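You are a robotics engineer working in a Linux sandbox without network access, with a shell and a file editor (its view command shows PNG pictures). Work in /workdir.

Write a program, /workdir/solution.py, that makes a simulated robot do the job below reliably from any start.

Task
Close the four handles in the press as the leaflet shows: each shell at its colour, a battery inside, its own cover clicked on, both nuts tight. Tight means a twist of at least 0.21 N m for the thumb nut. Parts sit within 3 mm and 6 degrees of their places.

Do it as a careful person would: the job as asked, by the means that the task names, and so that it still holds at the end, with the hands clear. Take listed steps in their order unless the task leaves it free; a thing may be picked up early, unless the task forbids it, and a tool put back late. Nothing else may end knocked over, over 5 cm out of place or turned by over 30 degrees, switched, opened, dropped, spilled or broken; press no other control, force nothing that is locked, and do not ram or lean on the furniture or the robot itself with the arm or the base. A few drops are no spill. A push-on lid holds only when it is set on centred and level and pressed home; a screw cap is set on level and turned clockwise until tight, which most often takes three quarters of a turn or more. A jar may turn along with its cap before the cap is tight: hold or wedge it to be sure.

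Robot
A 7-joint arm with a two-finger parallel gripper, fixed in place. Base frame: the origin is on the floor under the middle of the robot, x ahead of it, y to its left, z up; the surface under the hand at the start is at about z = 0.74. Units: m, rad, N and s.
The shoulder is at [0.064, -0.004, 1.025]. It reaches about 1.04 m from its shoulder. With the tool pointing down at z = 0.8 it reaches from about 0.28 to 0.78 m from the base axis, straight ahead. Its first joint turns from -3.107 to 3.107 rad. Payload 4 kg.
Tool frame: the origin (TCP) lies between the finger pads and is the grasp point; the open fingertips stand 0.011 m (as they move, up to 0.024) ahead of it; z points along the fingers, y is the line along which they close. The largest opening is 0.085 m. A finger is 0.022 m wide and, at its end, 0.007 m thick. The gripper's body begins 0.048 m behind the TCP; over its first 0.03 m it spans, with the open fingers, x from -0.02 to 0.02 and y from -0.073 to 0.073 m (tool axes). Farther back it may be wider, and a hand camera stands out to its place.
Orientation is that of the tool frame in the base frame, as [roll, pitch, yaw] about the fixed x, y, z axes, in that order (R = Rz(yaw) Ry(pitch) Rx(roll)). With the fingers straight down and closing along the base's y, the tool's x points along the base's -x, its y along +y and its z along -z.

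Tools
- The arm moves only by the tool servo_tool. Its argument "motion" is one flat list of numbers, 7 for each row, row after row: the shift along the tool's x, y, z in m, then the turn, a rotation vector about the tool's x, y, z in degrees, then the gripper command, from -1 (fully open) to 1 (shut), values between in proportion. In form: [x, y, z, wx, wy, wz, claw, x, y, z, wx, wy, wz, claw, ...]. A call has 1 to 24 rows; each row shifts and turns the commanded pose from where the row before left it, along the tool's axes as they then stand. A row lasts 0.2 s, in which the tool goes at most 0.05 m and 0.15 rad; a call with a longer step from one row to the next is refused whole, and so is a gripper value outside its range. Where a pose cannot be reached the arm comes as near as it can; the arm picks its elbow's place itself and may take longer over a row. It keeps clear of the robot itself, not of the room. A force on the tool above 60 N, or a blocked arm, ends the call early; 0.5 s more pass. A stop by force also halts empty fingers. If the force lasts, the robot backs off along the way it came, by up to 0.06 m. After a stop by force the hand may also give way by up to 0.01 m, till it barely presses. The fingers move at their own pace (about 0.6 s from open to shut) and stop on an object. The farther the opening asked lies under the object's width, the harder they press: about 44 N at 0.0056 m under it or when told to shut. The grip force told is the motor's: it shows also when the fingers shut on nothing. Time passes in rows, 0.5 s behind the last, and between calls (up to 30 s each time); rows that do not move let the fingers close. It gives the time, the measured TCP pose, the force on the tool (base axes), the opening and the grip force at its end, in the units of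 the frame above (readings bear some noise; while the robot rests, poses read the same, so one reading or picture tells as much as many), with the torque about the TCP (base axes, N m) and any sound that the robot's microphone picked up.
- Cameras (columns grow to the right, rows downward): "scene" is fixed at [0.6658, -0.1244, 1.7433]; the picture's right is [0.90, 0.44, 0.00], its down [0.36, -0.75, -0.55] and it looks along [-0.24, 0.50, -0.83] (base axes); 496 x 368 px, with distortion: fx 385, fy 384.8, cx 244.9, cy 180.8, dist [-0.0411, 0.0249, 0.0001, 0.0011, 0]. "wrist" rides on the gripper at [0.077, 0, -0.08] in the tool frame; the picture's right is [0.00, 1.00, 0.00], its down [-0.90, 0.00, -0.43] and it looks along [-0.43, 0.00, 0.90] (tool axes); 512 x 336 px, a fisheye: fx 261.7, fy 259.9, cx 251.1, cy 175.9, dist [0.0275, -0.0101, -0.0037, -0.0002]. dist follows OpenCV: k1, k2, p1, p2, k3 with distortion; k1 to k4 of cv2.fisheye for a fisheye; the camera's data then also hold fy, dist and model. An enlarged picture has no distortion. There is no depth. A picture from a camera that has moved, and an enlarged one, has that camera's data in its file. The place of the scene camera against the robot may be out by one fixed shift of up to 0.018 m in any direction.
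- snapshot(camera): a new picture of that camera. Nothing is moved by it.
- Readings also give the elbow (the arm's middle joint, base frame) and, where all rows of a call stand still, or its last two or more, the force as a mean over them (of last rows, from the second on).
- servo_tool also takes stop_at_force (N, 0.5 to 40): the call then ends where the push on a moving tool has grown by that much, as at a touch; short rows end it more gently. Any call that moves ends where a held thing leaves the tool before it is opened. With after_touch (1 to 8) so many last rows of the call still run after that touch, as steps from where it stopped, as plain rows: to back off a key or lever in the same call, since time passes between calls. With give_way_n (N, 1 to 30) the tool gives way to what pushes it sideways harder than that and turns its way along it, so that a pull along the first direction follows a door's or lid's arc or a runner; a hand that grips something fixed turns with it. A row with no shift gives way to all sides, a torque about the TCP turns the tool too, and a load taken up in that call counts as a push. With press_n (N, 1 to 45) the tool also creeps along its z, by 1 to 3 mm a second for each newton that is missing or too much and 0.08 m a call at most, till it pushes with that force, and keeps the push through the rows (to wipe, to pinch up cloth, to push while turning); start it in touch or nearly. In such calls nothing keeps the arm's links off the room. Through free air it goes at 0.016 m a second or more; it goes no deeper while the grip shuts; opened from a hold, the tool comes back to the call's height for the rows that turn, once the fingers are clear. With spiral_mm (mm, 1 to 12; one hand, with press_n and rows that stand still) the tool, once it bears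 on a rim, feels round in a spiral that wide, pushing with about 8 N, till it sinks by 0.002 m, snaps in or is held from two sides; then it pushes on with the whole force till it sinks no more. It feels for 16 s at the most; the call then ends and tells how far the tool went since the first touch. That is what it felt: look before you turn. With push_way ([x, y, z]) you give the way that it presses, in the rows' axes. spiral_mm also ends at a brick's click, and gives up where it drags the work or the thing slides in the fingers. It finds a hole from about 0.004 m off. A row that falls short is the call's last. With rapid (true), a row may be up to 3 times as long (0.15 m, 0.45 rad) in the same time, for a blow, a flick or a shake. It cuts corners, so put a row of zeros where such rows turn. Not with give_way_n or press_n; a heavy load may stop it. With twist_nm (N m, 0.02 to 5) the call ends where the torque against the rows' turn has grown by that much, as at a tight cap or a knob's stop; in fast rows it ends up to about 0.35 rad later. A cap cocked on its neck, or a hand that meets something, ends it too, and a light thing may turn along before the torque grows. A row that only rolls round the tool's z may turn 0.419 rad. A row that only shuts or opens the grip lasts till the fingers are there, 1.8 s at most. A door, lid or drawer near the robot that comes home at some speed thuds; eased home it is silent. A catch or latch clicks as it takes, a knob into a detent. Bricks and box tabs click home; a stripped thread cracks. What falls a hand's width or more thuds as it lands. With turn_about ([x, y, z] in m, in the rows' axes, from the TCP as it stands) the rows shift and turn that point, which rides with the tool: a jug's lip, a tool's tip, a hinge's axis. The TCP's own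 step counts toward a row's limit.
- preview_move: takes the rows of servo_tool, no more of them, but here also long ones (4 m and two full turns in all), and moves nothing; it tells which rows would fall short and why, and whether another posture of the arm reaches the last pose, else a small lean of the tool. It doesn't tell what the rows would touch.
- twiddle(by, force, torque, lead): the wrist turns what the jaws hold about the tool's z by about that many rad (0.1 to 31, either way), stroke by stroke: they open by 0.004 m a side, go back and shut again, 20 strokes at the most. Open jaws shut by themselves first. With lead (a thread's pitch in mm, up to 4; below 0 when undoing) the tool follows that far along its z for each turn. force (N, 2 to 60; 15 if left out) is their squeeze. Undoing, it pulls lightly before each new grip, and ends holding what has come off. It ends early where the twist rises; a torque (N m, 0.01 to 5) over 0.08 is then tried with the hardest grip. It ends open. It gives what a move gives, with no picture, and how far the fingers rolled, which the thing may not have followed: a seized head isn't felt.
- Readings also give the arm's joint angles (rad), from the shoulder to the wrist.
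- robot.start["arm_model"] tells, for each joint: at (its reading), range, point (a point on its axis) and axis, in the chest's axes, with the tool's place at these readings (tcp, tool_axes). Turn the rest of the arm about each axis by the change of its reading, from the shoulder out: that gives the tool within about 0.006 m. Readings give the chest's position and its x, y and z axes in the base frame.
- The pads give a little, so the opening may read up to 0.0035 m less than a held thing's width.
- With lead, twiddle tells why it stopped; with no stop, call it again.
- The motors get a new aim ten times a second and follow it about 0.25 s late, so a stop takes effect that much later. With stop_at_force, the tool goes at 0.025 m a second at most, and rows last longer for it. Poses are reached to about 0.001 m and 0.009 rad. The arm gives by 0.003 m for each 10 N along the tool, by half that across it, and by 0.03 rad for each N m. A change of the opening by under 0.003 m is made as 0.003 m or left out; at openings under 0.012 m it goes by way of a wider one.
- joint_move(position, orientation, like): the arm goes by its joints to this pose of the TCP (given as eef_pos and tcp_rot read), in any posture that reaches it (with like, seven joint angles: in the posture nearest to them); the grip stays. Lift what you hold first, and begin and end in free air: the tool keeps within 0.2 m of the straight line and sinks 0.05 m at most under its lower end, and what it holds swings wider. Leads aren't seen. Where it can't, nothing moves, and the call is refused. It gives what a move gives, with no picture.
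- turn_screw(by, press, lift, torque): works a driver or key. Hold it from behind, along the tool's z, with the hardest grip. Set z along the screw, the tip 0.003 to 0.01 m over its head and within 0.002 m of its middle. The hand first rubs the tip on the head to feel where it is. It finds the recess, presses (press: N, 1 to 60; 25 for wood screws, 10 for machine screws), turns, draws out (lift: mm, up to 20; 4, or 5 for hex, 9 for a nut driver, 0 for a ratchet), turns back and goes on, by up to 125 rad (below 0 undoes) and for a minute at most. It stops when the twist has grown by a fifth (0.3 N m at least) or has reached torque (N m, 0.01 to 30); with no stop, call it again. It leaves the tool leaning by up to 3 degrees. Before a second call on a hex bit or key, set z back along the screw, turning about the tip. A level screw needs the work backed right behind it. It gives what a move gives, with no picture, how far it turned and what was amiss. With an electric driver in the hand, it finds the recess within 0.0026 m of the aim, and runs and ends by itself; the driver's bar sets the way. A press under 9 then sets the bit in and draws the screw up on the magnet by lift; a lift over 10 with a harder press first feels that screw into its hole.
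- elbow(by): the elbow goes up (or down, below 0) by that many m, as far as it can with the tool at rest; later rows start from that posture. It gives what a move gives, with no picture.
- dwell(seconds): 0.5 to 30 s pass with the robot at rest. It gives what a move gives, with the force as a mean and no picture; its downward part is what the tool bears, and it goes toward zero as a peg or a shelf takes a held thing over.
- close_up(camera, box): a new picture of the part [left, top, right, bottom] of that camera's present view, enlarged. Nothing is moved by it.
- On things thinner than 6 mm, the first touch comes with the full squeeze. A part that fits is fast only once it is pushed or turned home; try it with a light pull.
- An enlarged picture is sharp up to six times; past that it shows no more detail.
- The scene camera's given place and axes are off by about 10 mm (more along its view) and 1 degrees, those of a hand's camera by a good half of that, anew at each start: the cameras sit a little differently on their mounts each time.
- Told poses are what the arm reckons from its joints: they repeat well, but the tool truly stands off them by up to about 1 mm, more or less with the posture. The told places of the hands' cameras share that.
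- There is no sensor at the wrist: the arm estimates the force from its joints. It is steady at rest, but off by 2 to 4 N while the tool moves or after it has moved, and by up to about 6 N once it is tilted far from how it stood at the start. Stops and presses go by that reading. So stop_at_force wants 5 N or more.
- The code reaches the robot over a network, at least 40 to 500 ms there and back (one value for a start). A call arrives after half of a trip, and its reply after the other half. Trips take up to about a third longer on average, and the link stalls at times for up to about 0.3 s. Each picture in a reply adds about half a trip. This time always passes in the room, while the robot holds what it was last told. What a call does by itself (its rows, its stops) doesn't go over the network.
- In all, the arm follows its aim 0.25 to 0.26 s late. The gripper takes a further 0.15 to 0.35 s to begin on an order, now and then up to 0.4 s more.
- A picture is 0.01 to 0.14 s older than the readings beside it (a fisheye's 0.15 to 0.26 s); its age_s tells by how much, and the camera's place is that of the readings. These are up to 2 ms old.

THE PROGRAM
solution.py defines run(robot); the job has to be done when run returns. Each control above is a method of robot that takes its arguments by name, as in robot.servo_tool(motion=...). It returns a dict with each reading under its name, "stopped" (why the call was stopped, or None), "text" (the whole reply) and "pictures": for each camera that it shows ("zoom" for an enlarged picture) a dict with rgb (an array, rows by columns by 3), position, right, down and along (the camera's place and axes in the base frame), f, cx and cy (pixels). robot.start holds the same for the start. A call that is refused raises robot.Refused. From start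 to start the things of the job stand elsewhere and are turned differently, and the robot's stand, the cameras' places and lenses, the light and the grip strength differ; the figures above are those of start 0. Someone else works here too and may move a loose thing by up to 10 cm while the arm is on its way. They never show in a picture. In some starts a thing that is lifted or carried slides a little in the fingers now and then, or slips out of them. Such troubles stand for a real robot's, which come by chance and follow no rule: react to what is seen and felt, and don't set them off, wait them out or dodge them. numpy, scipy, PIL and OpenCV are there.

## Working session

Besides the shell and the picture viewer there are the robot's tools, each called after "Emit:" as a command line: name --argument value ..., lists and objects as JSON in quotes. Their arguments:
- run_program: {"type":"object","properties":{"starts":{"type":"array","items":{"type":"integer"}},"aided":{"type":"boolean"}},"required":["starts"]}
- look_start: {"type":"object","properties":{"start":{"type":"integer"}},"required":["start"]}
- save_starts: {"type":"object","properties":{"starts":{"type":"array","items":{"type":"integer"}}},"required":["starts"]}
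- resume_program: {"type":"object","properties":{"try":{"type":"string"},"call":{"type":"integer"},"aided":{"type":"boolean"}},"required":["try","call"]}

Start 0 reads:
time: 0.0
eef_pos: [0.3548, 0.3145, 1.0581]
tcp_rot: [-3.141, 0.0, 3.141]
contact_force: [0.0, 0.0, 0.0]
moment: [0.0, 0.0, 0.0]
grip_width: 0.0853
grip_force: 0.1
joint angles: [0.803, 0.297, -0.016, 1.466, 0.005, 1.381, 2.323]
elbow: [0.149, 0.0851, 1.427]
chest position: [0.0001, -0.0001, 1.0247]
chest axes: [[1.0, 0.0004, 0.0], [-0.0004, 1.0, 0.0], [0.0, 0.0, 1.0]]
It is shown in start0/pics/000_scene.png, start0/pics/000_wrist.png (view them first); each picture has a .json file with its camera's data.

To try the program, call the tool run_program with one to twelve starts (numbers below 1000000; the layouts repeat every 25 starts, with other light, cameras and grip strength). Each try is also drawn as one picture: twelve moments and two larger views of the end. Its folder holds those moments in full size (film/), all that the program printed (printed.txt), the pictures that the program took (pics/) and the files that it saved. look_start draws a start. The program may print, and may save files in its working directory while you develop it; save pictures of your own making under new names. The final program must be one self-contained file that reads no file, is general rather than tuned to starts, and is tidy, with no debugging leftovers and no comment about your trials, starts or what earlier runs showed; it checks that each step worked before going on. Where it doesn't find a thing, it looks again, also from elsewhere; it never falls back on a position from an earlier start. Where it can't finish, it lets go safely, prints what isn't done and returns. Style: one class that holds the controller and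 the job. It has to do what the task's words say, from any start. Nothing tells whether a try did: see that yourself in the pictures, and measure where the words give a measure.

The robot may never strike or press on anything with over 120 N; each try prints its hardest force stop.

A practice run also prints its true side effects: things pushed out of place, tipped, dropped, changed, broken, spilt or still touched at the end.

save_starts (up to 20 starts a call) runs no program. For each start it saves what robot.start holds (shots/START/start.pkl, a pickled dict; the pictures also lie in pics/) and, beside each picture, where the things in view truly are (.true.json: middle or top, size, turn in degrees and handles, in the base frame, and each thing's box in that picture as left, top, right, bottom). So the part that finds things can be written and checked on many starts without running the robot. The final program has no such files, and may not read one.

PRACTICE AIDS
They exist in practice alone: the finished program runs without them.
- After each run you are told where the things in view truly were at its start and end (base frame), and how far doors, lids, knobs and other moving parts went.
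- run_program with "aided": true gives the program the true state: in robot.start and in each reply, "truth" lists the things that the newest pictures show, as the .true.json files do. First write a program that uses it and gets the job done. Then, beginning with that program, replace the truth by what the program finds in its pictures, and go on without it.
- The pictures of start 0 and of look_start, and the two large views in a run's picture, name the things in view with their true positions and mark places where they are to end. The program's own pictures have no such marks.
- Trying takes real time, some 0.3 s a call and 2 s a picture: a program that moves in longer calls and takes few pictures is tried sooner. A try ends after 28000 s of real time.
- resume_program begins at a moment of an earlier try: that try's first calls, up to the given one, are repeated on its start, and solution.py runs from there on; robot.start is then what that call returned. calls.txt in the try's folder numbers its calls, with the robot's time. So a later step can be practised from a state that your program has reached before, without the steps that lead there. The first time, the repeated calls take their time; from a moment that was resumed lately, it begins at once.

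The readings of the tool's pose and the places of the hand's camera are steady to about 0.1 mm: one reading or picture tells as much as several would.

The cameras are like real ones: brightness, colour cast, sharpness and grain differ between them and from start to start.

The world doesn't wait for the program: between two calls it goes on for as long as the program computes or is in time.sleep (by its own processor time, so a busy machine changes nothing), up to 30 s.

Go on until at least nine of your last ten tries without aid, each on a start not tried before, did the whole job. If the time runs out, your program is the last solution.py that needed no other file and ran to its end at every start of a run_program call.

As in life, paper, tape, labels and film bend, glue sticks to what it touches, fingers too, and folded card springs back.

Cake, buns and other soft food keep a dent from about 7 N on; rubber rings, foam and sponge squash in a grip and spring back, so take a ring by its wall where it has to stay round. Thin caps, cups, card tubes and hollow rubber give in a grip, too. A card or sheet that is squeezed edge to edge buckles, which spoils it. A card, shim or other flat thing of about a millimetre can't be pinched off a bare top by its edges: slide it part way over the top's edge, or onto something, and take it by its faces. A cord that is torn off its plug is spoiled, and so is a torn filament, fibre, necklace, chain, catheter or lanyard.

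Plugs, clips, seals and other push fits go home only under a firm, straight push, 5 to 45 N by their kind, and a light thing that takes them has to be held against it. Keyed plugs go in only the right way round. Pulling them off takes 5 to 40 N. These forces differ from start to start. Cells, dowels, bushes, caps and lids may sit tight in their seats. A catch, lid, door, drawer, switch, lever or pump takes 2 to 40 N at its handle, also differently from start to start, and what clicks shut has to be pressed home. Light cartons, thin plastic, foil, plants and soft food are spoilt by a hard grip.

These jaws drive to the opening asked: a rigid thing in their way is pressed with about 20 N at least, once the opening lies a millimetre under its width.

```bash
cd /workdir; ls -laR . | head -50; cat start0/pics/*.json; nproc; free -g; python3 -c "import cv2, scipy, numpy; print(cv2.__version__, scipy.__version__, numpy.__version__)"
```

```text
.:
total 16
drwxr-xr-x  4 agent agent 4096 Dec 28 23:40 .
drwxr-xr-x 22 root  root  4096 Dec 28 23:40 ..
drwxr-xr-x  2 agent agent 4096 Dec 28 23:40 pics
drwxr-xr-x  3 agent agent 4096 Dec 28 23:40 start0

./pics:
total 8
drwxr-xr-x 2 agent agent 4096 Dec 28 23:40 .
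drwxr-xr-x 4 agent agent 4096 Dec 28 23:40 ..

./start0:
total 12
drwxr-xr-x 3 agent agent 4096 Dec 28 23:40 .
drwxr-xr-x 4 agent agent 4096 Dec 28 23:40 ..
drwxr-xr-x 2 agent agent 4096 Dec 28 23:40 pics

./start0/pics:
total 584
drwxr-xr-x 2 agent agent   4096 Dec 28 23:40 .
drwxr-xr-x 3 agent agent   4096 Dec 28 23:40 ..
-rw-r--r-- 1 agent agent    273 Jan  1  1970 000_scene.json
-rw-r--r-- 1 agent agent 271370 Jan  1  1970 000_scene.png
-rw-r--r-- 1 agent agent    272 Jan  1  1970 000_wrist.json
-rw-r--r-- 1 agent agent 305555 Jan  1  1970 000_wrist.png
{"position": [0.6658, -0.1244, 1.7433], "right": [0.8995, 0.437, 0.0], "down": [0.3644, -0.75, -0.5521], "along": [-0.2412, 0.4966, -0.8338], "f": 385.0, "cx": 244.9, "cy": 180.8, "fy": 384.8, "dist": [-0.0411, 0.0249, 0.0001, 0.0011, 0], "model": "radial", "age_s": 0.109}{"position": [0.2769, 0.3152, 1.1379], "right": [-0.0013, 1.0, -0.0003], "down": [0.9029, 0.0014, 0.4298], "along": [0.4298, 0.0003, -0.9029], "f": 261.7, "cx": 251.1, "cy": 175.9, "fy": 259.9, "dist": [0.0275, -0.0101, -0.0037, -0.0002], "model": "fisheye", "age_s": 0.2}2
               total        used        free      shared  buff/cache   available
Mem:               3           0           3           0           0           3
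Swap:              0           0           0
4.12.0 1.16.1 2.3.5
```

View /workdir/start0/pics/000_scene.png

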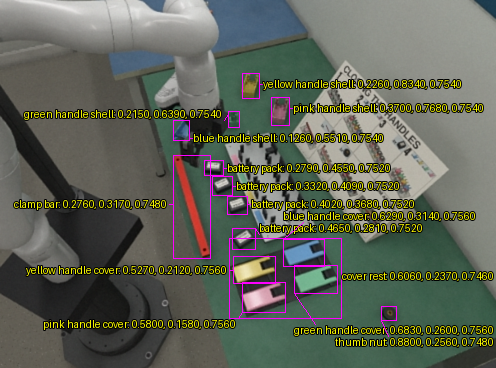

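View /workdir/start0/pics/000_wrist.png

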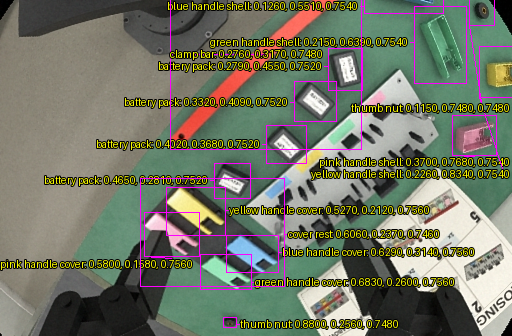

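Emit:
save_starts --starts '[0,1,2,3,4,5,6,7,8,9,10,11]'

```text
shots/0: start.pkl, pics/000_scene.true.json, pics/000_wrist.true.json
shots/1: start.pkl, pics/000_scene.true.json, pics/000_wrist.true.json
shots/2: start.pkl, pics/000_scene.true.json, pics/000_wrist.true.json
shots/3: start.pkl, pics/000_scene.true.json, pics/000_wrist.true.json
shots/4: start.pkl, pics/000_scene.true.json, pics/000_wrist.true.json
shots/5: start.pkl, pics/000_scene.true.json, pics/000_wrist.true.json
shots/6: start.pkl, pics/000_scene.true.json, pics/000_wrist.true.json
shots/7: start.pkl, pics/000_scene.true.json, pics/000_wrist.true.json
shots/8: start.pkl, pics/000_scene.true.json, pics/000_wrist.true.json
shots/9: start.pkl, pics/000_scene.true.json, pics/000_wrist.true.json
shots/10: start.pkl, pics/000_scene.true.json, pics/000_wrist.true.json
shots/11: start.pkl, pics/000_scene.true.json, pics/000_wrist.true.json
```

Emit:
look_start --start 1

```text
time: 0.0
eef_pos: [0.0664, 0.4256, 1.1137]
tcp_rot: [-3.138, 0.002, -3.14]
contact_force: [0.0, 0.0, 0.0]
moment: [0.0, 0.0, 0.0]
grip_width: 0.0851
grip_force: 0.1
joint angles: [1.593, 0.269, 0.056, 1.325, -0.014, 1.552, 1.604]
elbow: [0.0631, 0.1119, 1.43]
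chest position: [-0.0002, 0.0, 1.0249]
chest axes: [[1.0, 0.0, 0.0], [0.0, 1.0, 0.0], [0.0, 0.0, 1.0]]
pictures: runs/002_start1/pics/000_scene.png, runs/002_start1/pics/000_wrist.png
```

```bash
cd /workdir; python3 -c "
import json,pickle
d=json.load(open('shots/0/pics/000_scene.true.json'))
print(json.dumps(d)[:6000])
s=pickle.load(open('shots/0/start.pkl','rb'))
for k,v in s.items():
    if k!='pictures': print(k,v)
for k,v in s['pictures'].items():
    print(k,{a:(b if a!='rgb' else b.shape) for a,b in v.items()})
"; ls shots/0/pics
```

```text
{"time_s": 0.0, "things": [{"name": "pink handle shell", "centre": [0.37, 0.768, 0.754], "size": [0.105, 0.044, 0.027], "yaw": 104.0, "tilt": 0, "foot_top_z": [0.74, 0.767], "box": [271, 97, 289, 125]}, {"name": "battery pack", "centre": [0.279, 0.455, 0.752], "size": [0.053, 0.038, 0.024], "yaw": 18.0, "tilt": 0, "foot_top_z": [0.74, 0.764], "box": [204, 160, 223, 175]}, {"name": "green handle shell", "centre": [0.215, 0.639, 0.754], "size": [0.105, 0.044, 0.027], "yaw": 34.0, "tilt": 0, "foot_top_z": [0.74, 0.767], "box": [228, 111, 239, 127]}, {"name": "battery pack", "centre": [0.332, 0.409, 0.752], "size": [0.053, 0.038, 0.024], "yaw": 53.0, "tilt": 0, "foot_top_z": [0.74, 0.764], "box": [212, 176, 232, 195]}, {"name": "yellow handle shell", "centre": [0.226, 0.834, 0.754], "size": [0.105, 0.044, 0.027], "yaw": 105.0, "tilt": 0, "foot_top_z": [0.74, 0.767], "box": [242, 73, 259, 98]}, {"name": "battery pack", "centre": [0.402, 0.368, 0.752], "size": [0.053, 0.038, 0.024], "yaw": -133.0, "tilt": 0, "foot_top_z": [0.74, 0.764], "box": [227, 196, 247, 214]}, {"name": "blue handle shell", "centre": [0.126, 0.551, 0.754], "size": [0.105, 0.044, 0.027], "yaw": -88.0, "tilt": 0, "foot_top_z": [0.74, 0.767], "box": [173, 120,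 189, 140]}, {"name": "battery pack", "centre": [0.465, 0.281, 0.752], "size": [0.053, 0.038, 0.024], "yaw": 61.0, "tilt": 0, "foot_top_z": [0.74, 0.764], "box": [232, 228, 255, 249]}, {"name": "clamp bar", "centre": [0.276, 0.317, 0.748], "size": [0.348, 0.022, 0.017], "yaw": -46.0, "tilt": 0, "foot_top_z": [0.74, 0.757], "box": [173, 155, 210, 258]}, {"name": "pink handle cover", "centre": [0.58, 0.158, 0.756], "size": [0.102, 0.044, 0.006], "yaw": 45.0, "tilt": 0, "foot_top_z": [0.753, 0.759], "box": [242, 282, 285, 312]}, {"name": "green handle cover", "centre": [0.683, 0.26, 0.756], "size": [0.102, 0.044, 0.006], "yaw": 45.0, "tilt": 0, "foot_top_z": [0.753, 0.759], "box": [294, 265, 337, 293]}, {"name": "yellow handle cover", "centre": [0.527, 0.212, 0.756], "size": [0.102, 0.044, 0.006], "yaw": 45.0, "tilt": 0, "foot_top_z": [0.753, 0.759], "box": [233, 256, 275, 283]}, {"name": "blue handle cover", "centre": [0.629, 0.314, 0.756], "size": [0.102, 0.044, 0.006], "yaw": 45.0, "tilt": 0, "foot_top_z": [0.753, 0.759], "box": [283, 239, 324, 266]}, {"name": "thumb nut", "centre": [0.115, 0.748, 0.748], "size": [0.032, 0.032, 0.017], "yaw": -132.0, "tilt": 0, "foot_top_z": [0.74, 0.757]}, {"name": "thumb nut", "centre": [0.88, 0.256, 0.748], "size": [0.032, 0.032, 0.017], "yaw": 2.0, "tilt": 0, "foot_top_z": [0.74, 0.757], "box": [381, 306, 396, 320]}, {"name": "cover rest", "centre": [0.606, 0.237, 0.746], "size": [0.14, 0.26, 0.013], "yaw": -45.0, "tilt": 0, "foot_top_z": [0.74, 0.753], "box": [229, 238, 341, 318]}]}
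stopped None
text time: 0.0
eef_pos: [0.3548, 0.3145, 1.0581]
tcp_rot: [-3.141, 0.0, 3.141]
contact_force: [0.0, 0.0, 0.0]
moment: [0.0, 0.0, 0.0]
grip_width: 0.0853
grip_force: 0.1
joint angles: [0.803, 0.297, -0.016, 1.466, 0.005, 1.381, 2.323]
elbow: [0.149, 0.0851, 1.427]
chest position: [0.0001, -0.0001, 1.0247]
chest axes: [[1.0, 0.0004, 0.0], [-0.0004, 1.0, 0.0], [0.0, 0.0, 1.0]]
time 0.0
eef_pos [0.3548, 0.3145, 1.0581]
tcp_rot [-3.141, 0.0, 3.141]
contact_force [0.0, 0.0, 0.0]
moment [0.0, 0.0, 0.0]
grip_width 0.0853
grip_force 0.1
joint angles [0.803, 0.297, -0.016, 1.466, 0.005, 1.381, 2.323]
elbow [0.149, 0.0851, 1.427]
chest position [0.0001, -0.0001, 1.0247]
chest axes [[1.0, 0.0004, 0.0], [-0.0004, 1.0, 0.0], [0.0, 0.0, 1.0]]
arm_model {'at': [0.80355, 0.29636, -0.01484, 1.46538, 0.00454, 1.38056, 2.32338], 'range': [[-3.05433, 3.05433], [-2.19911, 2.19911], [-3.05433, 3.05433], [0.03491, 2.53073], [-3.05433, 3.05433], [-2.04204, 2.04204], [-3.05433, 3.05433]], 'point': [[0.06, 0.0, -0.1284], [0.0639, -0.0037, 0.0], [0.1111, 0.0361, 0.2012], [0.1491, 0.0846, 0.4024], [0.2843, 0.2384, 0.3629], [0.3552, 0.3145, 0.3428], [0.355, 0.3145, 0.1754]], 'axis': [[0.0, 0.0, 1.0], [-0.7198, 0.6942, 0.0], [-0.2027, -0.2102, -0.9564], [-0.7296, 0.6839, 0.0044], [-0.6708, -0.7169, 0.1898], [-0.7302, 0.6832, -0.0001], [0.0005, 0.0006, 1.0]], 'slides': [False, False, False, False, False, False, False], 'tcp': [0.3549, 0.3144, 0.0333], 'tool_axes': [[-1.0, -0.0004, 0.0005], [-0.0004, 1.0, -0.0006], [-0.0005, -0.0006, -1.0]]}
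scene {'position': array([ 0.6658, -0.1244,  1.7433]), 'right': array([0.8995, 0.437 , 0.    ]), 'down': array([ 0.3644, -0.75  , -0.5521]), 'along': array([-0.2412,  0.4966, -0.8338]), 'f': 385.0, 'cx': 244.9, 'cy': 180.8, 'fy': 384.8, 'dist': array([-0.0411,  0.0249,  0.0001,  0.0011,  0.    ]), 'model': 'radial', 'age_s': 0.109, 'rgb': (368, 496, 3)}
wrist {'position': array([0.2769, 0.3152, 1.1379]), 'right': array([-1.3e-03,  1.0e+00, -3.0e-04]), 'down': array([0.9029, 0.0014, 0.4298]), 'along': array([ 4.298e-01,  3.000e-04, -9.029e-01]), 'f': 261.7, 'cx': 251.1, 'cy': 175.9, 'fy': 259.9, 'dist': array([ 0.0275, -0.0101, -0.0037, -0.0002]), 'model': 'fisheye', 'age_s': 0.2, 'rgb': (336, 512, 3)}
000_scene.json
000_scene.png
000_scene.true.json
000_wrist.json
000_wrist.png
000_wrist.true.json
```

```bash
cd /workdir; mkdir -p my; python3 -c "
import cv2,numpy as np
ims=[cv2.imread(f'shots/{i}/pics/000_scene.png') for i in range(12)]
print([i.shape for i in ims])
ims=[cv2.resize(i,(496,368)) for i in ims]
cv2.imwrite('my/scenes.png',np.vstack([np.hstack(ims[r*4:r*4+4]) for r in range(3)]))
ims=[cv2.imread(f'shots/{i}/pics/000_wrist.png') for i in range(12)]
print([i.shape for i in ims])
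ims=[cv2.resize(i,(512,336)) for i in ims]
cv2.imwrite('my/wrists.png',np.vstack([np.hstack(ims[r*4:r*4+4]) for r in range(3)]))
"
```

```text
[(368, 496, 3), (368, 496, 3), (368, 496, 3), (368, 496, 3), (368, 496, 3), (368, 496, 3), (368, 496, 3), (368, 496, 3), (368, 496, 3), (368, 496, 3), (368, 496, 3), (368, 496, 3)]
[(336, 512, 3), (336, 512, 3), (336, 512, 3), (336, 512, 3), (336, 512, 3), (336, 512, 3), (336, 512, 3), (336, 512, 3), (336, 512, 3), (336, 512, 3), (336, 512, 3), (336, 512, 3)]
```

View /workdir/my/scenes.png

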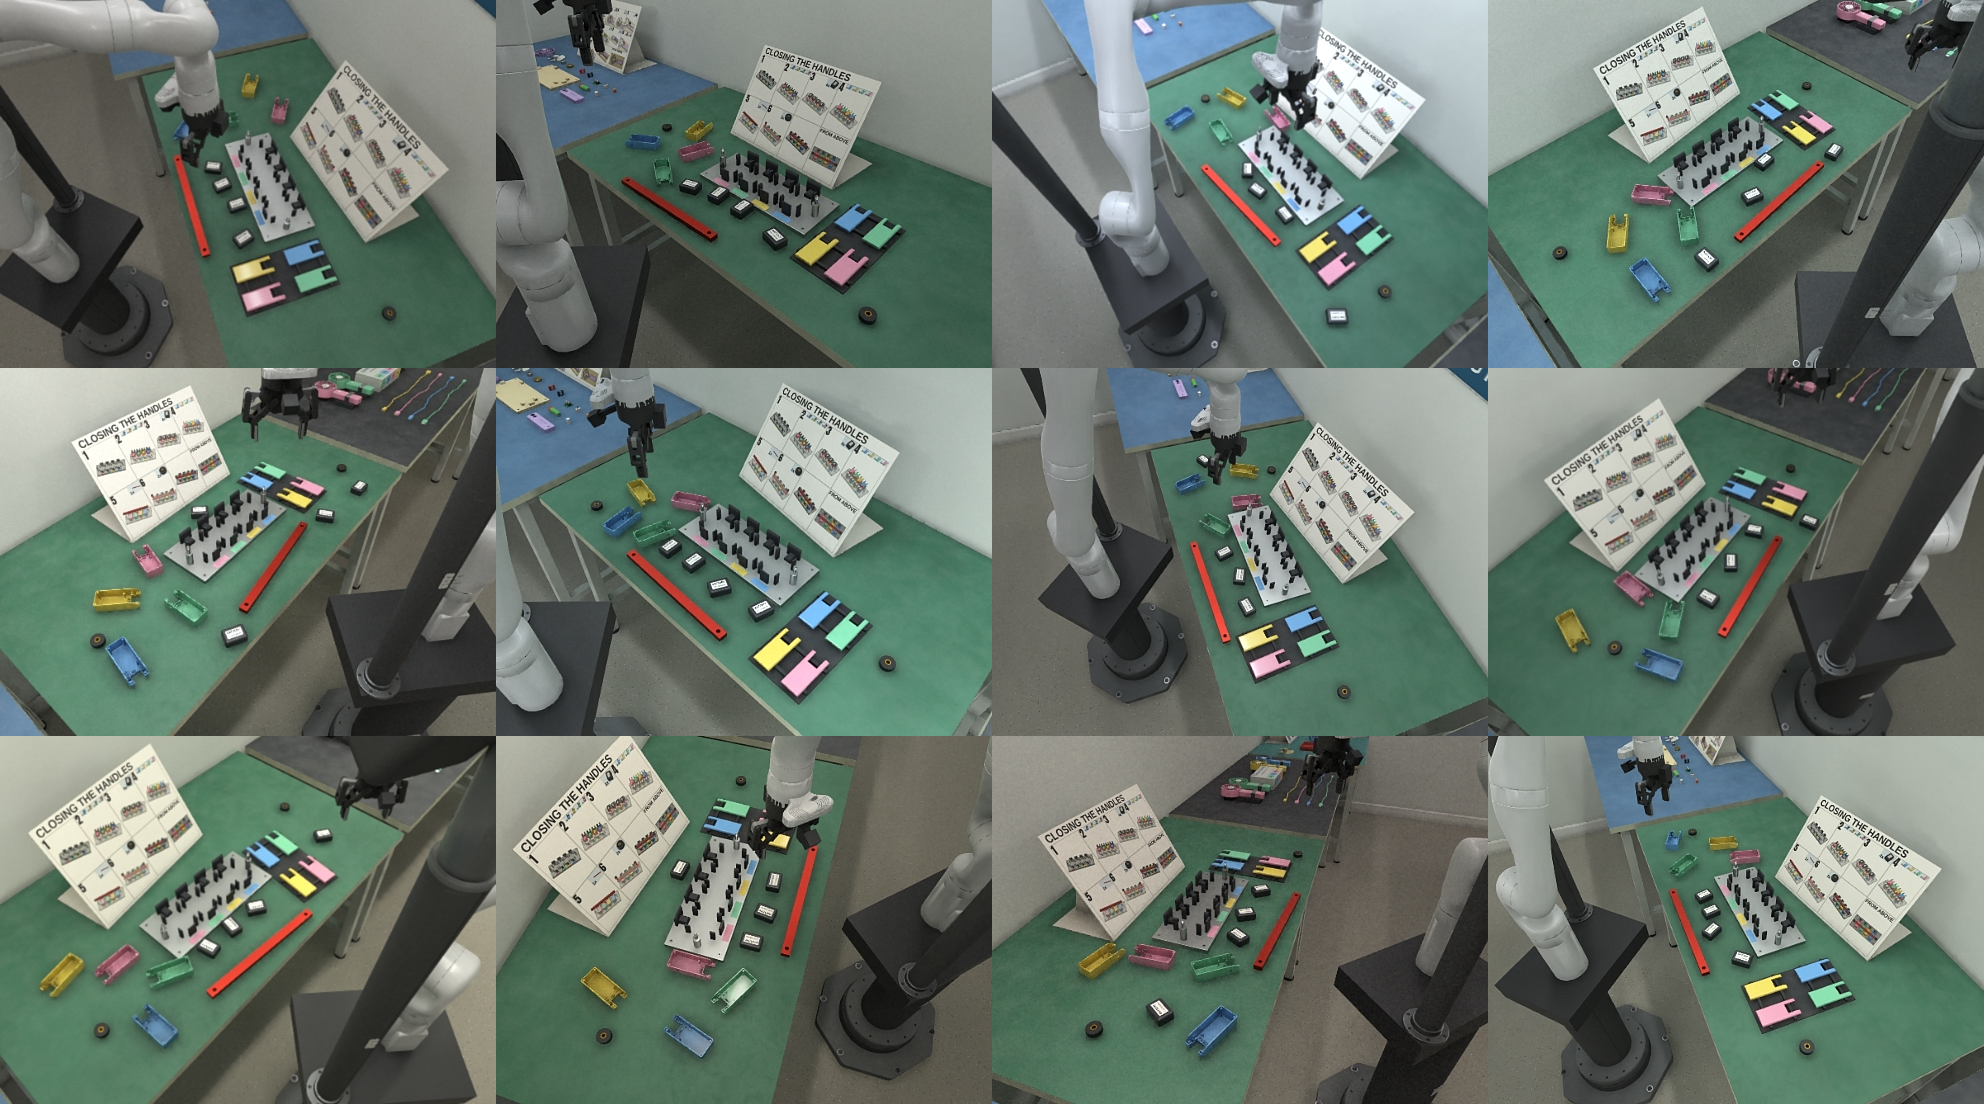

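View /workdir/my/wrists.png

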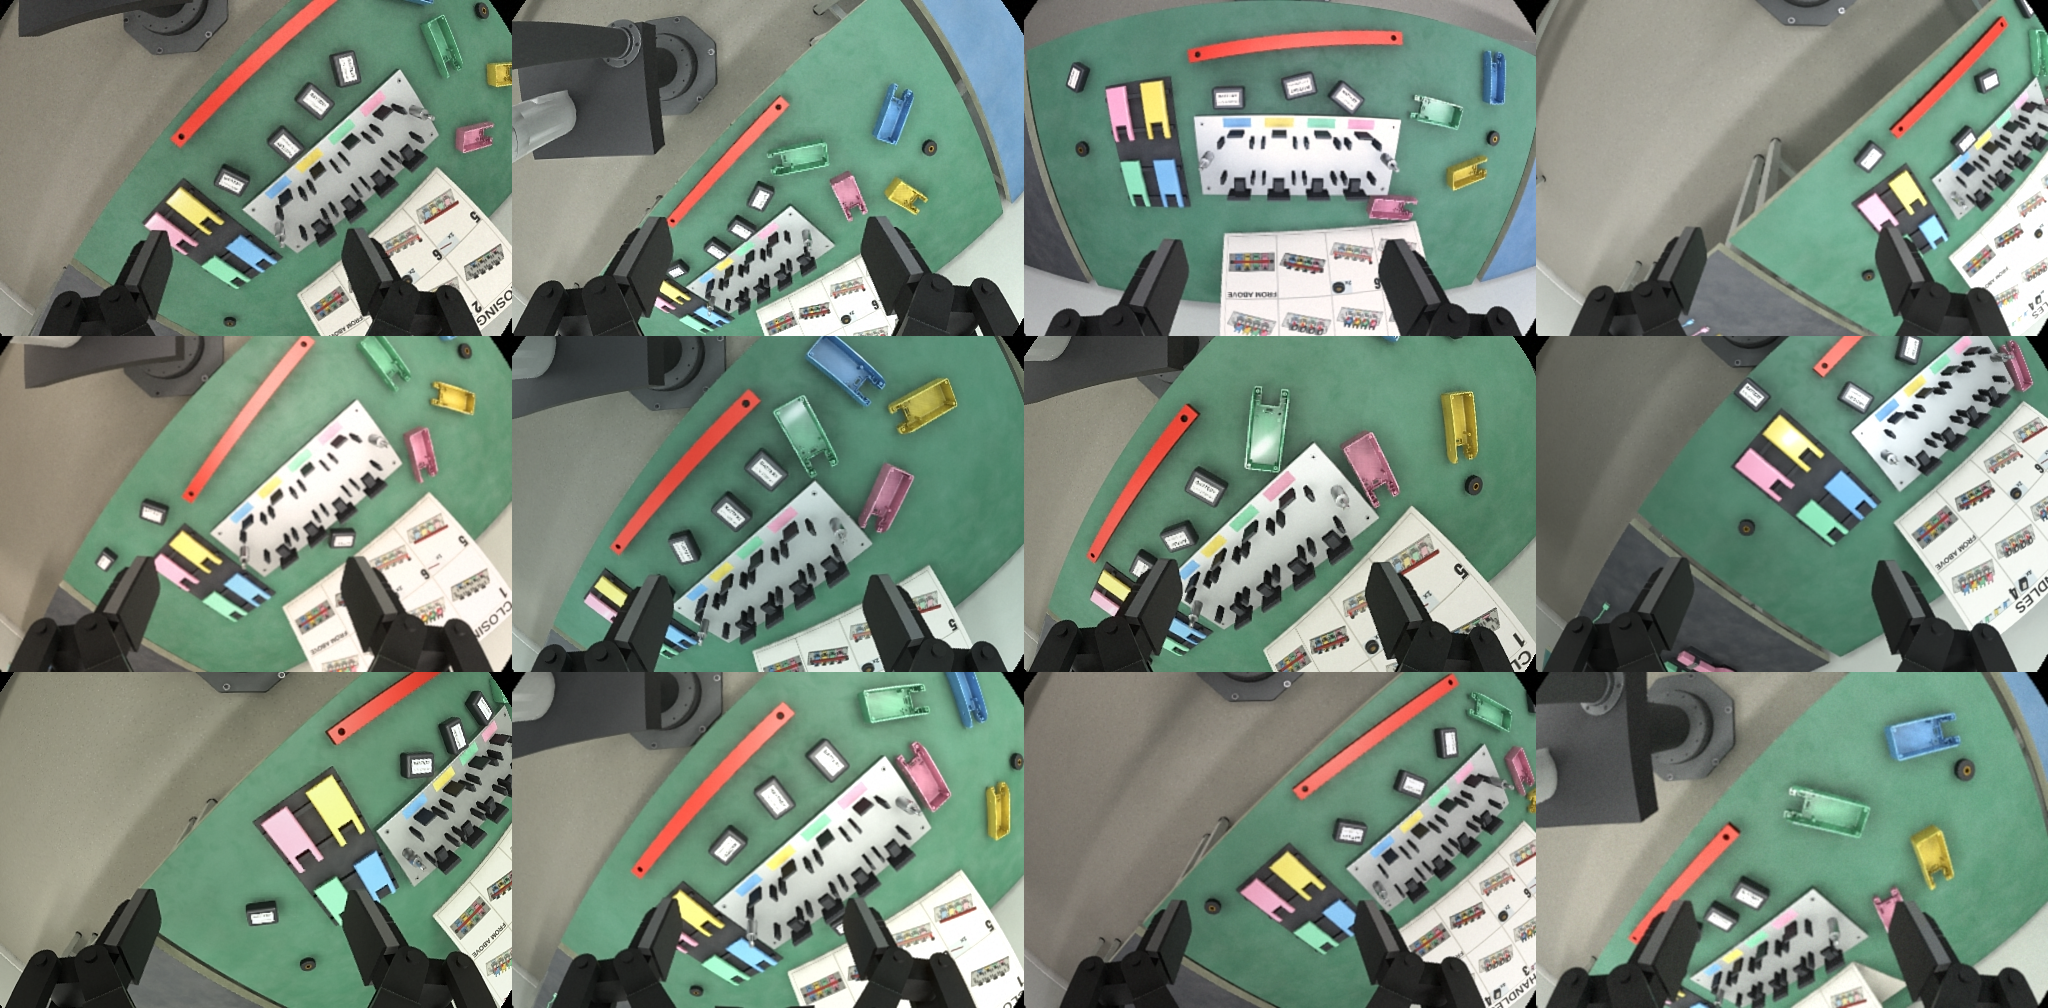

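```bash
cd /workdir; python3 -c "
import json
for i in range(12):
    d=json.load(open(f'shots/{i}/pics/000_scene.true.json'))
    print(i)
    for t in d['things']:
        print('   ',t['name'],t['centre'],t['yaw'], {k:v for k,v in t.items() if k not in ('name','centre','yaw','size','tilt','foot_top_z','box')} or '', t['foot_top_z'][0])
" | head -80; cat shots/0/pics/000_wrist.true.json | head -c 600
```

```text
0
    pink handle shell [0.37, 0.768, 0.754] 104.0  0.74
    battery pack [0.279, 0.455, 0.752] 18.0  0.74
    green handle shell [0.215, 0.639, 0.754] 34.0  0.74
    battery pack [0.332, 0.409, 0.752] 53.0  0.74
    yellow handle shell [0.226, 0.834, 0.754] 105.0  0.74
    battery pack [0.402, 0.368, 0.752] -133.0  0.74
    blue handle shell [0.126, 0.551, 0.754] -88.0  0.74
    battery pack [0.465, 0.281, 0.752] 61.0  0.74
    clamp bar [0.276, 0.317, 0.748] -46.0  0.74
    pink handle cover [0.58, 0.158, 0.756] 45.0  0.753
    green handle cover [0.683, 0.26, 0.756] 45.0  0.753
    yellow handle cover [0.527, 0.212, 0.756] 45.0  0.753
    blue handle cover [0.629, 0.314, 0.756] 45.0  0.753
    thumb nut [0.115, 0.748, 0.748] -132.0  0.74
    thumb nut [0.88, 0.256, 0.748] 2.0  0.74
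    cover rest [0.606, 0.237, 0.746] -45.0  0.74
1
    pink handle shell [0.252, 0.599, 0.754] 29.0  0.74
    battery pack [0.248, 0.421, 0.752] -26.0  0.74
    green handle shell [0.165, 0.488, 0.754] -77.0  0.74
    battery pack [0.324, 0.382, 0.752] 53.0  0.74
    yellow handle shell [0.253, 0.735, 0.754] 62.0  0.74
    battery pack [0.383, 0.324, 0.752] 47.0  0.74
    blue handle shell [0.077, 0.662, 0.754] 166.0  0.74
    battery pack [0.455, 0.217, 0.752] -59.0  0.74
    clamp bar [0.19, 0.344, 0.748] -43.0  0.74
    pink handle cover [0.597, 0.126, 0.756] 43.0  0.753
    green handle cover [0.702, 0.224, 0.756] 43.0  0.753
    yellow handle cover [0.545, 0.182, 0.756] 43.0  0.753
    blue handle cover [0.65, 0.28, 0.756] 43.0  0.753
    thumb nut [0.141, 0.763, 0.748] -151.0  0.74
    thumb nut [0.609, 0.008, 0.748] 14.0  0.74
2
    pink handle shell [0.659, 0.219, 0.754] 84.0  0.74
    battery pack [0.449, -0.097, 0.752] 90.0  0.74
    green handle shell [0.458, 0.271, 0.754] -96.0  0.74
    battery pack [0.447, 0.095, 0.752] 54.0  0.74
    yellow handle shell [0.578, 0.391, 0.754] 109.0  0.74
    battery pack [0.43, 0.016, 0.752] -75.0  0.74
    blue handle shell [0.371, 0.41, 0.754] -171.0  0.74
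    battery pack [0.383, -0.401, 0.752] 147.0  0.74
    clamp bar [0.357, 0.012, 0.748] 97.0  0.74
    pink handle cover [0.467, -0.306, 0.756] 2.0  0.753
    green handle cover [0.611, -0.302, 0.756] 2.0  0.753
    yellow handle cover [0.465, -0.23, 0.756] 2.0  0.753
    blue handle cover [0.609, -0.226, 0.756] 2.0  0.753
    thumb nut [0.499, 0.445, 0.748] 176.0  0.74
    thumb nut [0.532, -0.425, 0.748] 78.0  0.74
    cover rest [0.539, -0.266, 0.746] -88.0  0.74
3
    pink handle shell [0.375, 0.588, 0.754] -96.0  0.74
    battery pack [0.184, 0.43, 0.752] -134.0  0.74
    green handle shell [0.281, 0.484, 0.754] 12.0  0.74
    battery pack [0.504, 0.286, 0.752] -41.0  0.74
    yellow handle shell [0.257, 0.657, 0.754] 8.0  0.74
    battery pack [0.376, 0.321, 0.752] -60.0  0.74
    blue handle shell [0.126, 0.555, 0.754] -137.0  0.74
    battery pack [0.545, 0.082, 0.752] 145.0  0.74
    clamp bar [0.371, 0.241, 0.748] -42.0  0.74
    pink handle cover [0.674, 0.121, 0.756] 41.0  0.753
    green handle cover [0.782, 0.216, 0.756] 41.0  0.753
    yellow handle cover [0.623, 0.178, 0.756] 41.0  0.753
    blue handle cover [0.732, 0.273, 0.756] 41.0  0.753
    thumb nut [0.195, 0.79, 0.748] 48.0  0.74
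    thumb nut [0.863, 0.132, 0.748] 16.0  0.74
4
    pink handle shell [0.321, 0.664, 0.754] 29.0  0.74
    battery pack [0.071, 0.457, 0.752] -75.0  0.74
    green handle shell [0.159, 0.564, 0.754] 45.0  0.74
    battery pack [0.5, 0.521, 0.752] -89.0  0.74
    yellow handle shell [0.198, 0.725, 0.754] -91.0  0.74
    battery pack [0.443, 0.155, 0.752] 69.0  0.74
    blue handle shell [0.031, 0.686, 0.754] -146.0  0.74
    battery pack [0.562, 0.013, 0.752] 136.0  0.74
    clamp bar [0.277, 0.327, 0.748] -36.0  0.74
    pink handle cover [0.588, 0.177, 0.756] 46.0  0.753
    green handle cover [0.687, 0.28, 0.756] 46.0  0.753
    yellow handle cover [0.533, 0.229, 0.756] 46.0  0.753
    blue handle cover [0.633, 0.333, 0.756] 46.0  0.753
{"time_s": 0.0, "things": [{"name": "pink handle shell", "centre": [0.37, 0.768, 0.754], "size": [0.105, 0.044, 0.027], "yaw": 104.0, "tilt": 0, "foot_top_z": [0.74, 0.767], "box": [452, 115, 496, 155]}, {"name": "battery pack", "centre": [0.279, 0.455, 0.752], "size": [0.053, 0.038, 0.024], "yaw": 18.0, "tilt": 0, "foot_top_z": [0.74, 0.764], "box": [328, 48, 362, 90]}, {"name": "green handle shell", "centre": [0.215, 0.639, 0.754], "size": [0.105, 0.044, 0.027], "yaw": 34.0, "tilt": 0, "foot_top_z": [0.74, 0.767], "box": [414, 6, 466, 83]}, {"name": "battery pack", "centre": [0.332, 0.409, 0Exception ignored on flushing sys.stdout:
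BrokenPipeError: [Errno 32] Broken pipe
```

```bash
cd /workdir; cat > solution.py <<'EOF'
import numpy as np
def run(robot):
    print(robot.start.keys())
    r=robot.close_up(camera='scene', box=[230,35,395,195])
    print(r['text'])
    print({k:v for k,v in r['pictures']['zoom'].items() if k!='rgb'}, r['pictures']['zoom']['rgb'].shape)
    for b in ([235,50,320,115],[300,65,385,130],[230,100,315,165],[295,120,380,190],[195,140,350,240],[120,110,230,190],[290,195,410,295]):
        r=robot.close_up(camera='scene', box=b)
    print(r.keys(), r['time'])
EOF
```

```text
(no output)
```

Emit:
run_program --starts '[1]' --aided true

```text
start 1: the program crashed; ended at 1 s after 8 calls; force stops 0; side effects: none; picture: runs/003_start1/film.png
truly, at the start (base frame, m): pink handle shell middle [0.252, 0.599, 0.754], turned 29.0 degrees; battery pack middle [0.248, 0.421, 0.752], turned -26.0 degrees; green handle shell middle [0.165, 0.488, 0.754], turned -77.0 degrees; battery pack middle [0.324, 0.382, 0.752], turned 53.0 degrees; yellow handle shell middle [0.253, 0.735, 0.754], turned 62.0 degrees; battery pack middle [0.383, 0.324, 0.752], turned 47.0 degrees; blue handle shell middle [0.077, 0.662, 0.754], turned 166.0 degrees; battery pack middle [0.455, 0.217, 0.752], turned -59.0 degrees; clamp bar middle [0.19, 0.344, 0.748], turned -43.0 degrees; pink handle cover middle [0.597, 0.126, 0.756], turned 43.0 degrees; green handle cover middle [0.702, 0.224, 0.756], turned 43.0 degrees; yellow handle cover middle [0.545, 0.182, 0.756], turned 43.0 degrees; blue handle cover middle [0.65, 0.28, 0.756], turned 43.0 degrees; thumb nut middle [0.141, 0.763, 0.748], turned -151.0 degrees; thumb nut middle [0.609, 0.008, 0.748], turned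 14.0 degrees
truly, at the end (base frame, m): pink handle shell middle [0.252, 0.599, 0.754], turned 29.0 degrees; battery pack middle [0.248, 0.421, 0.752], turned -26.0 degrees; green handle shell middle [0.165, 0.488, 0.754], turned -77.0 degrees; battery pack middle [0.324, 0.382, 0.752], turned 53.0 degrees; yellow handle shell middle [0.253, 0.735, 0.754], turned 62.0 degrees; battery pack middle [0.383, 0.324, 0.752], turned 47.0 degrees; blue handle shell middle [0.077, 0.662, 0.754], turned 166.0 degrees; battery pack middle [0.455, 0.217, 0.752], turned -59.0 degrees; clamp bar middle [0.19, 0.344, 0.748], turned -43.0 degrees; pink handle cover middle [0.597, 0.126, 0.756], turned 43.0 degrees; green handle cover middle [0.702, 0.224, 0.756], turned 43.0 degrees; yellow handle cover middle [0.545, 0.182, 0.756], turned 43.0 degrees; blue handle cover middle [0.65, 0.28, 0.756], turned 43.0 degrees; thumb nut middle [0.141, 0.763, 0.748], turned -151.0 degrees; thumb nut middle [0.609, 0.008, 0.748], turned 14.0 degrees
dict_keys(['stopped', 'text', 'time', 'eef_pos', 'tcp_rot', 'contact_force', 'moment', 'grip_width', 'grip_force', 'joint angles', 'elbow', 'chest position', 'chest axes', 'truth', 'pictures', 'arm_model'])
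2.28 times; it has an f, cx and cy of its own
{'position': array([ 0.3733, -0.4307,  1.3893]), 'right': array([ 0.9995, -0.0315,  0.    ]), 'down': array([-0.0187, -0.5944, -0.8039]), 'along': array([ 0.0253,  0.8035, -0.5947]), 'f': 910.0, 'cx': 92.3, 'cy': 336.2, 'age_s': 0.048} (369, 496, 3)
Traceback (most recent call last):
  File "solution.py", line 9, in run
    print(r.keys(), r['time'])
                    ~^^^^^^^^
KeyError: 'time'
```

```bash
cd /workdir; ls runs/003_start1 runs/003_start1/pics; cat runs/003_start1/calls.txt; cat > my/mont.py <<'EOF'
import sys,cv2,numpy as np
def mont(files,out,cols=3,scale=1.0):
    ims=[cv2.imread(f) if isinstance(f,str) else f for f in files]
    ims=[cv2.resize(i,None,fx=scale,fy=scale,interpolation=cv2.INTER_CUBIC if scale>1 else cv2.INTER_AREA) for i in ims]
    h=max(i.shape[0] for i in ims);w=max(i.shape[1] for i in ims)
    rows=(len(ims)+cols-1)//cols
    o=np.zeros((rows*h,cols*w,3),np.uint8)
    for k,i in enumerate(ims):
        o[k//cols*h:k//cols*h+i.shape[0],k%cols*w:k%cols*w+i.shape[1]]=i
        if isinstance(files[k],str): cv2.putText(o,files[k].split('/')[-1][:-4],(k%cols*w+2,k//cols*h+12),0,0.4,(0,255,255),1)
    cv2.imwrite(out,o)
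if __name__=='__main__':
    mont(sys.argv[4:],sys.argv[1],int(sys.argv[2]),float(sys.argv[3]))
EOF
python3 my/mont.py my/m.png 3 1.3 runs/003_start1/pics/*zoom*.png
```

```text
runs/003_start1:
calls.txt
film
film.png
pics
printed.txt
solution.py

runs/003_start1/pics:
000_scene.json
000_scene.png
000_wrist.json
000_wrist.png
001_zoom.json
001_zoom.png
002_zoom.json
002_zoom.png
003_zoom.json
003_zoom.png
004_zoom.json
004_zoom.png
005_zoom.json
005_zoom.png
006_zoom.json
006_zoom.png
007_zoom.json
007_zoom.png
008_zoom.json
008_zoom.png
1 0.1 s close_up
2 0.2 s close_up
3 0.3 s close_up
4 0.5 s close_up
5 0.6 s close_up
6 0.8 s close_up
7 0.9 s close_up
8 1.0 s close_up
```

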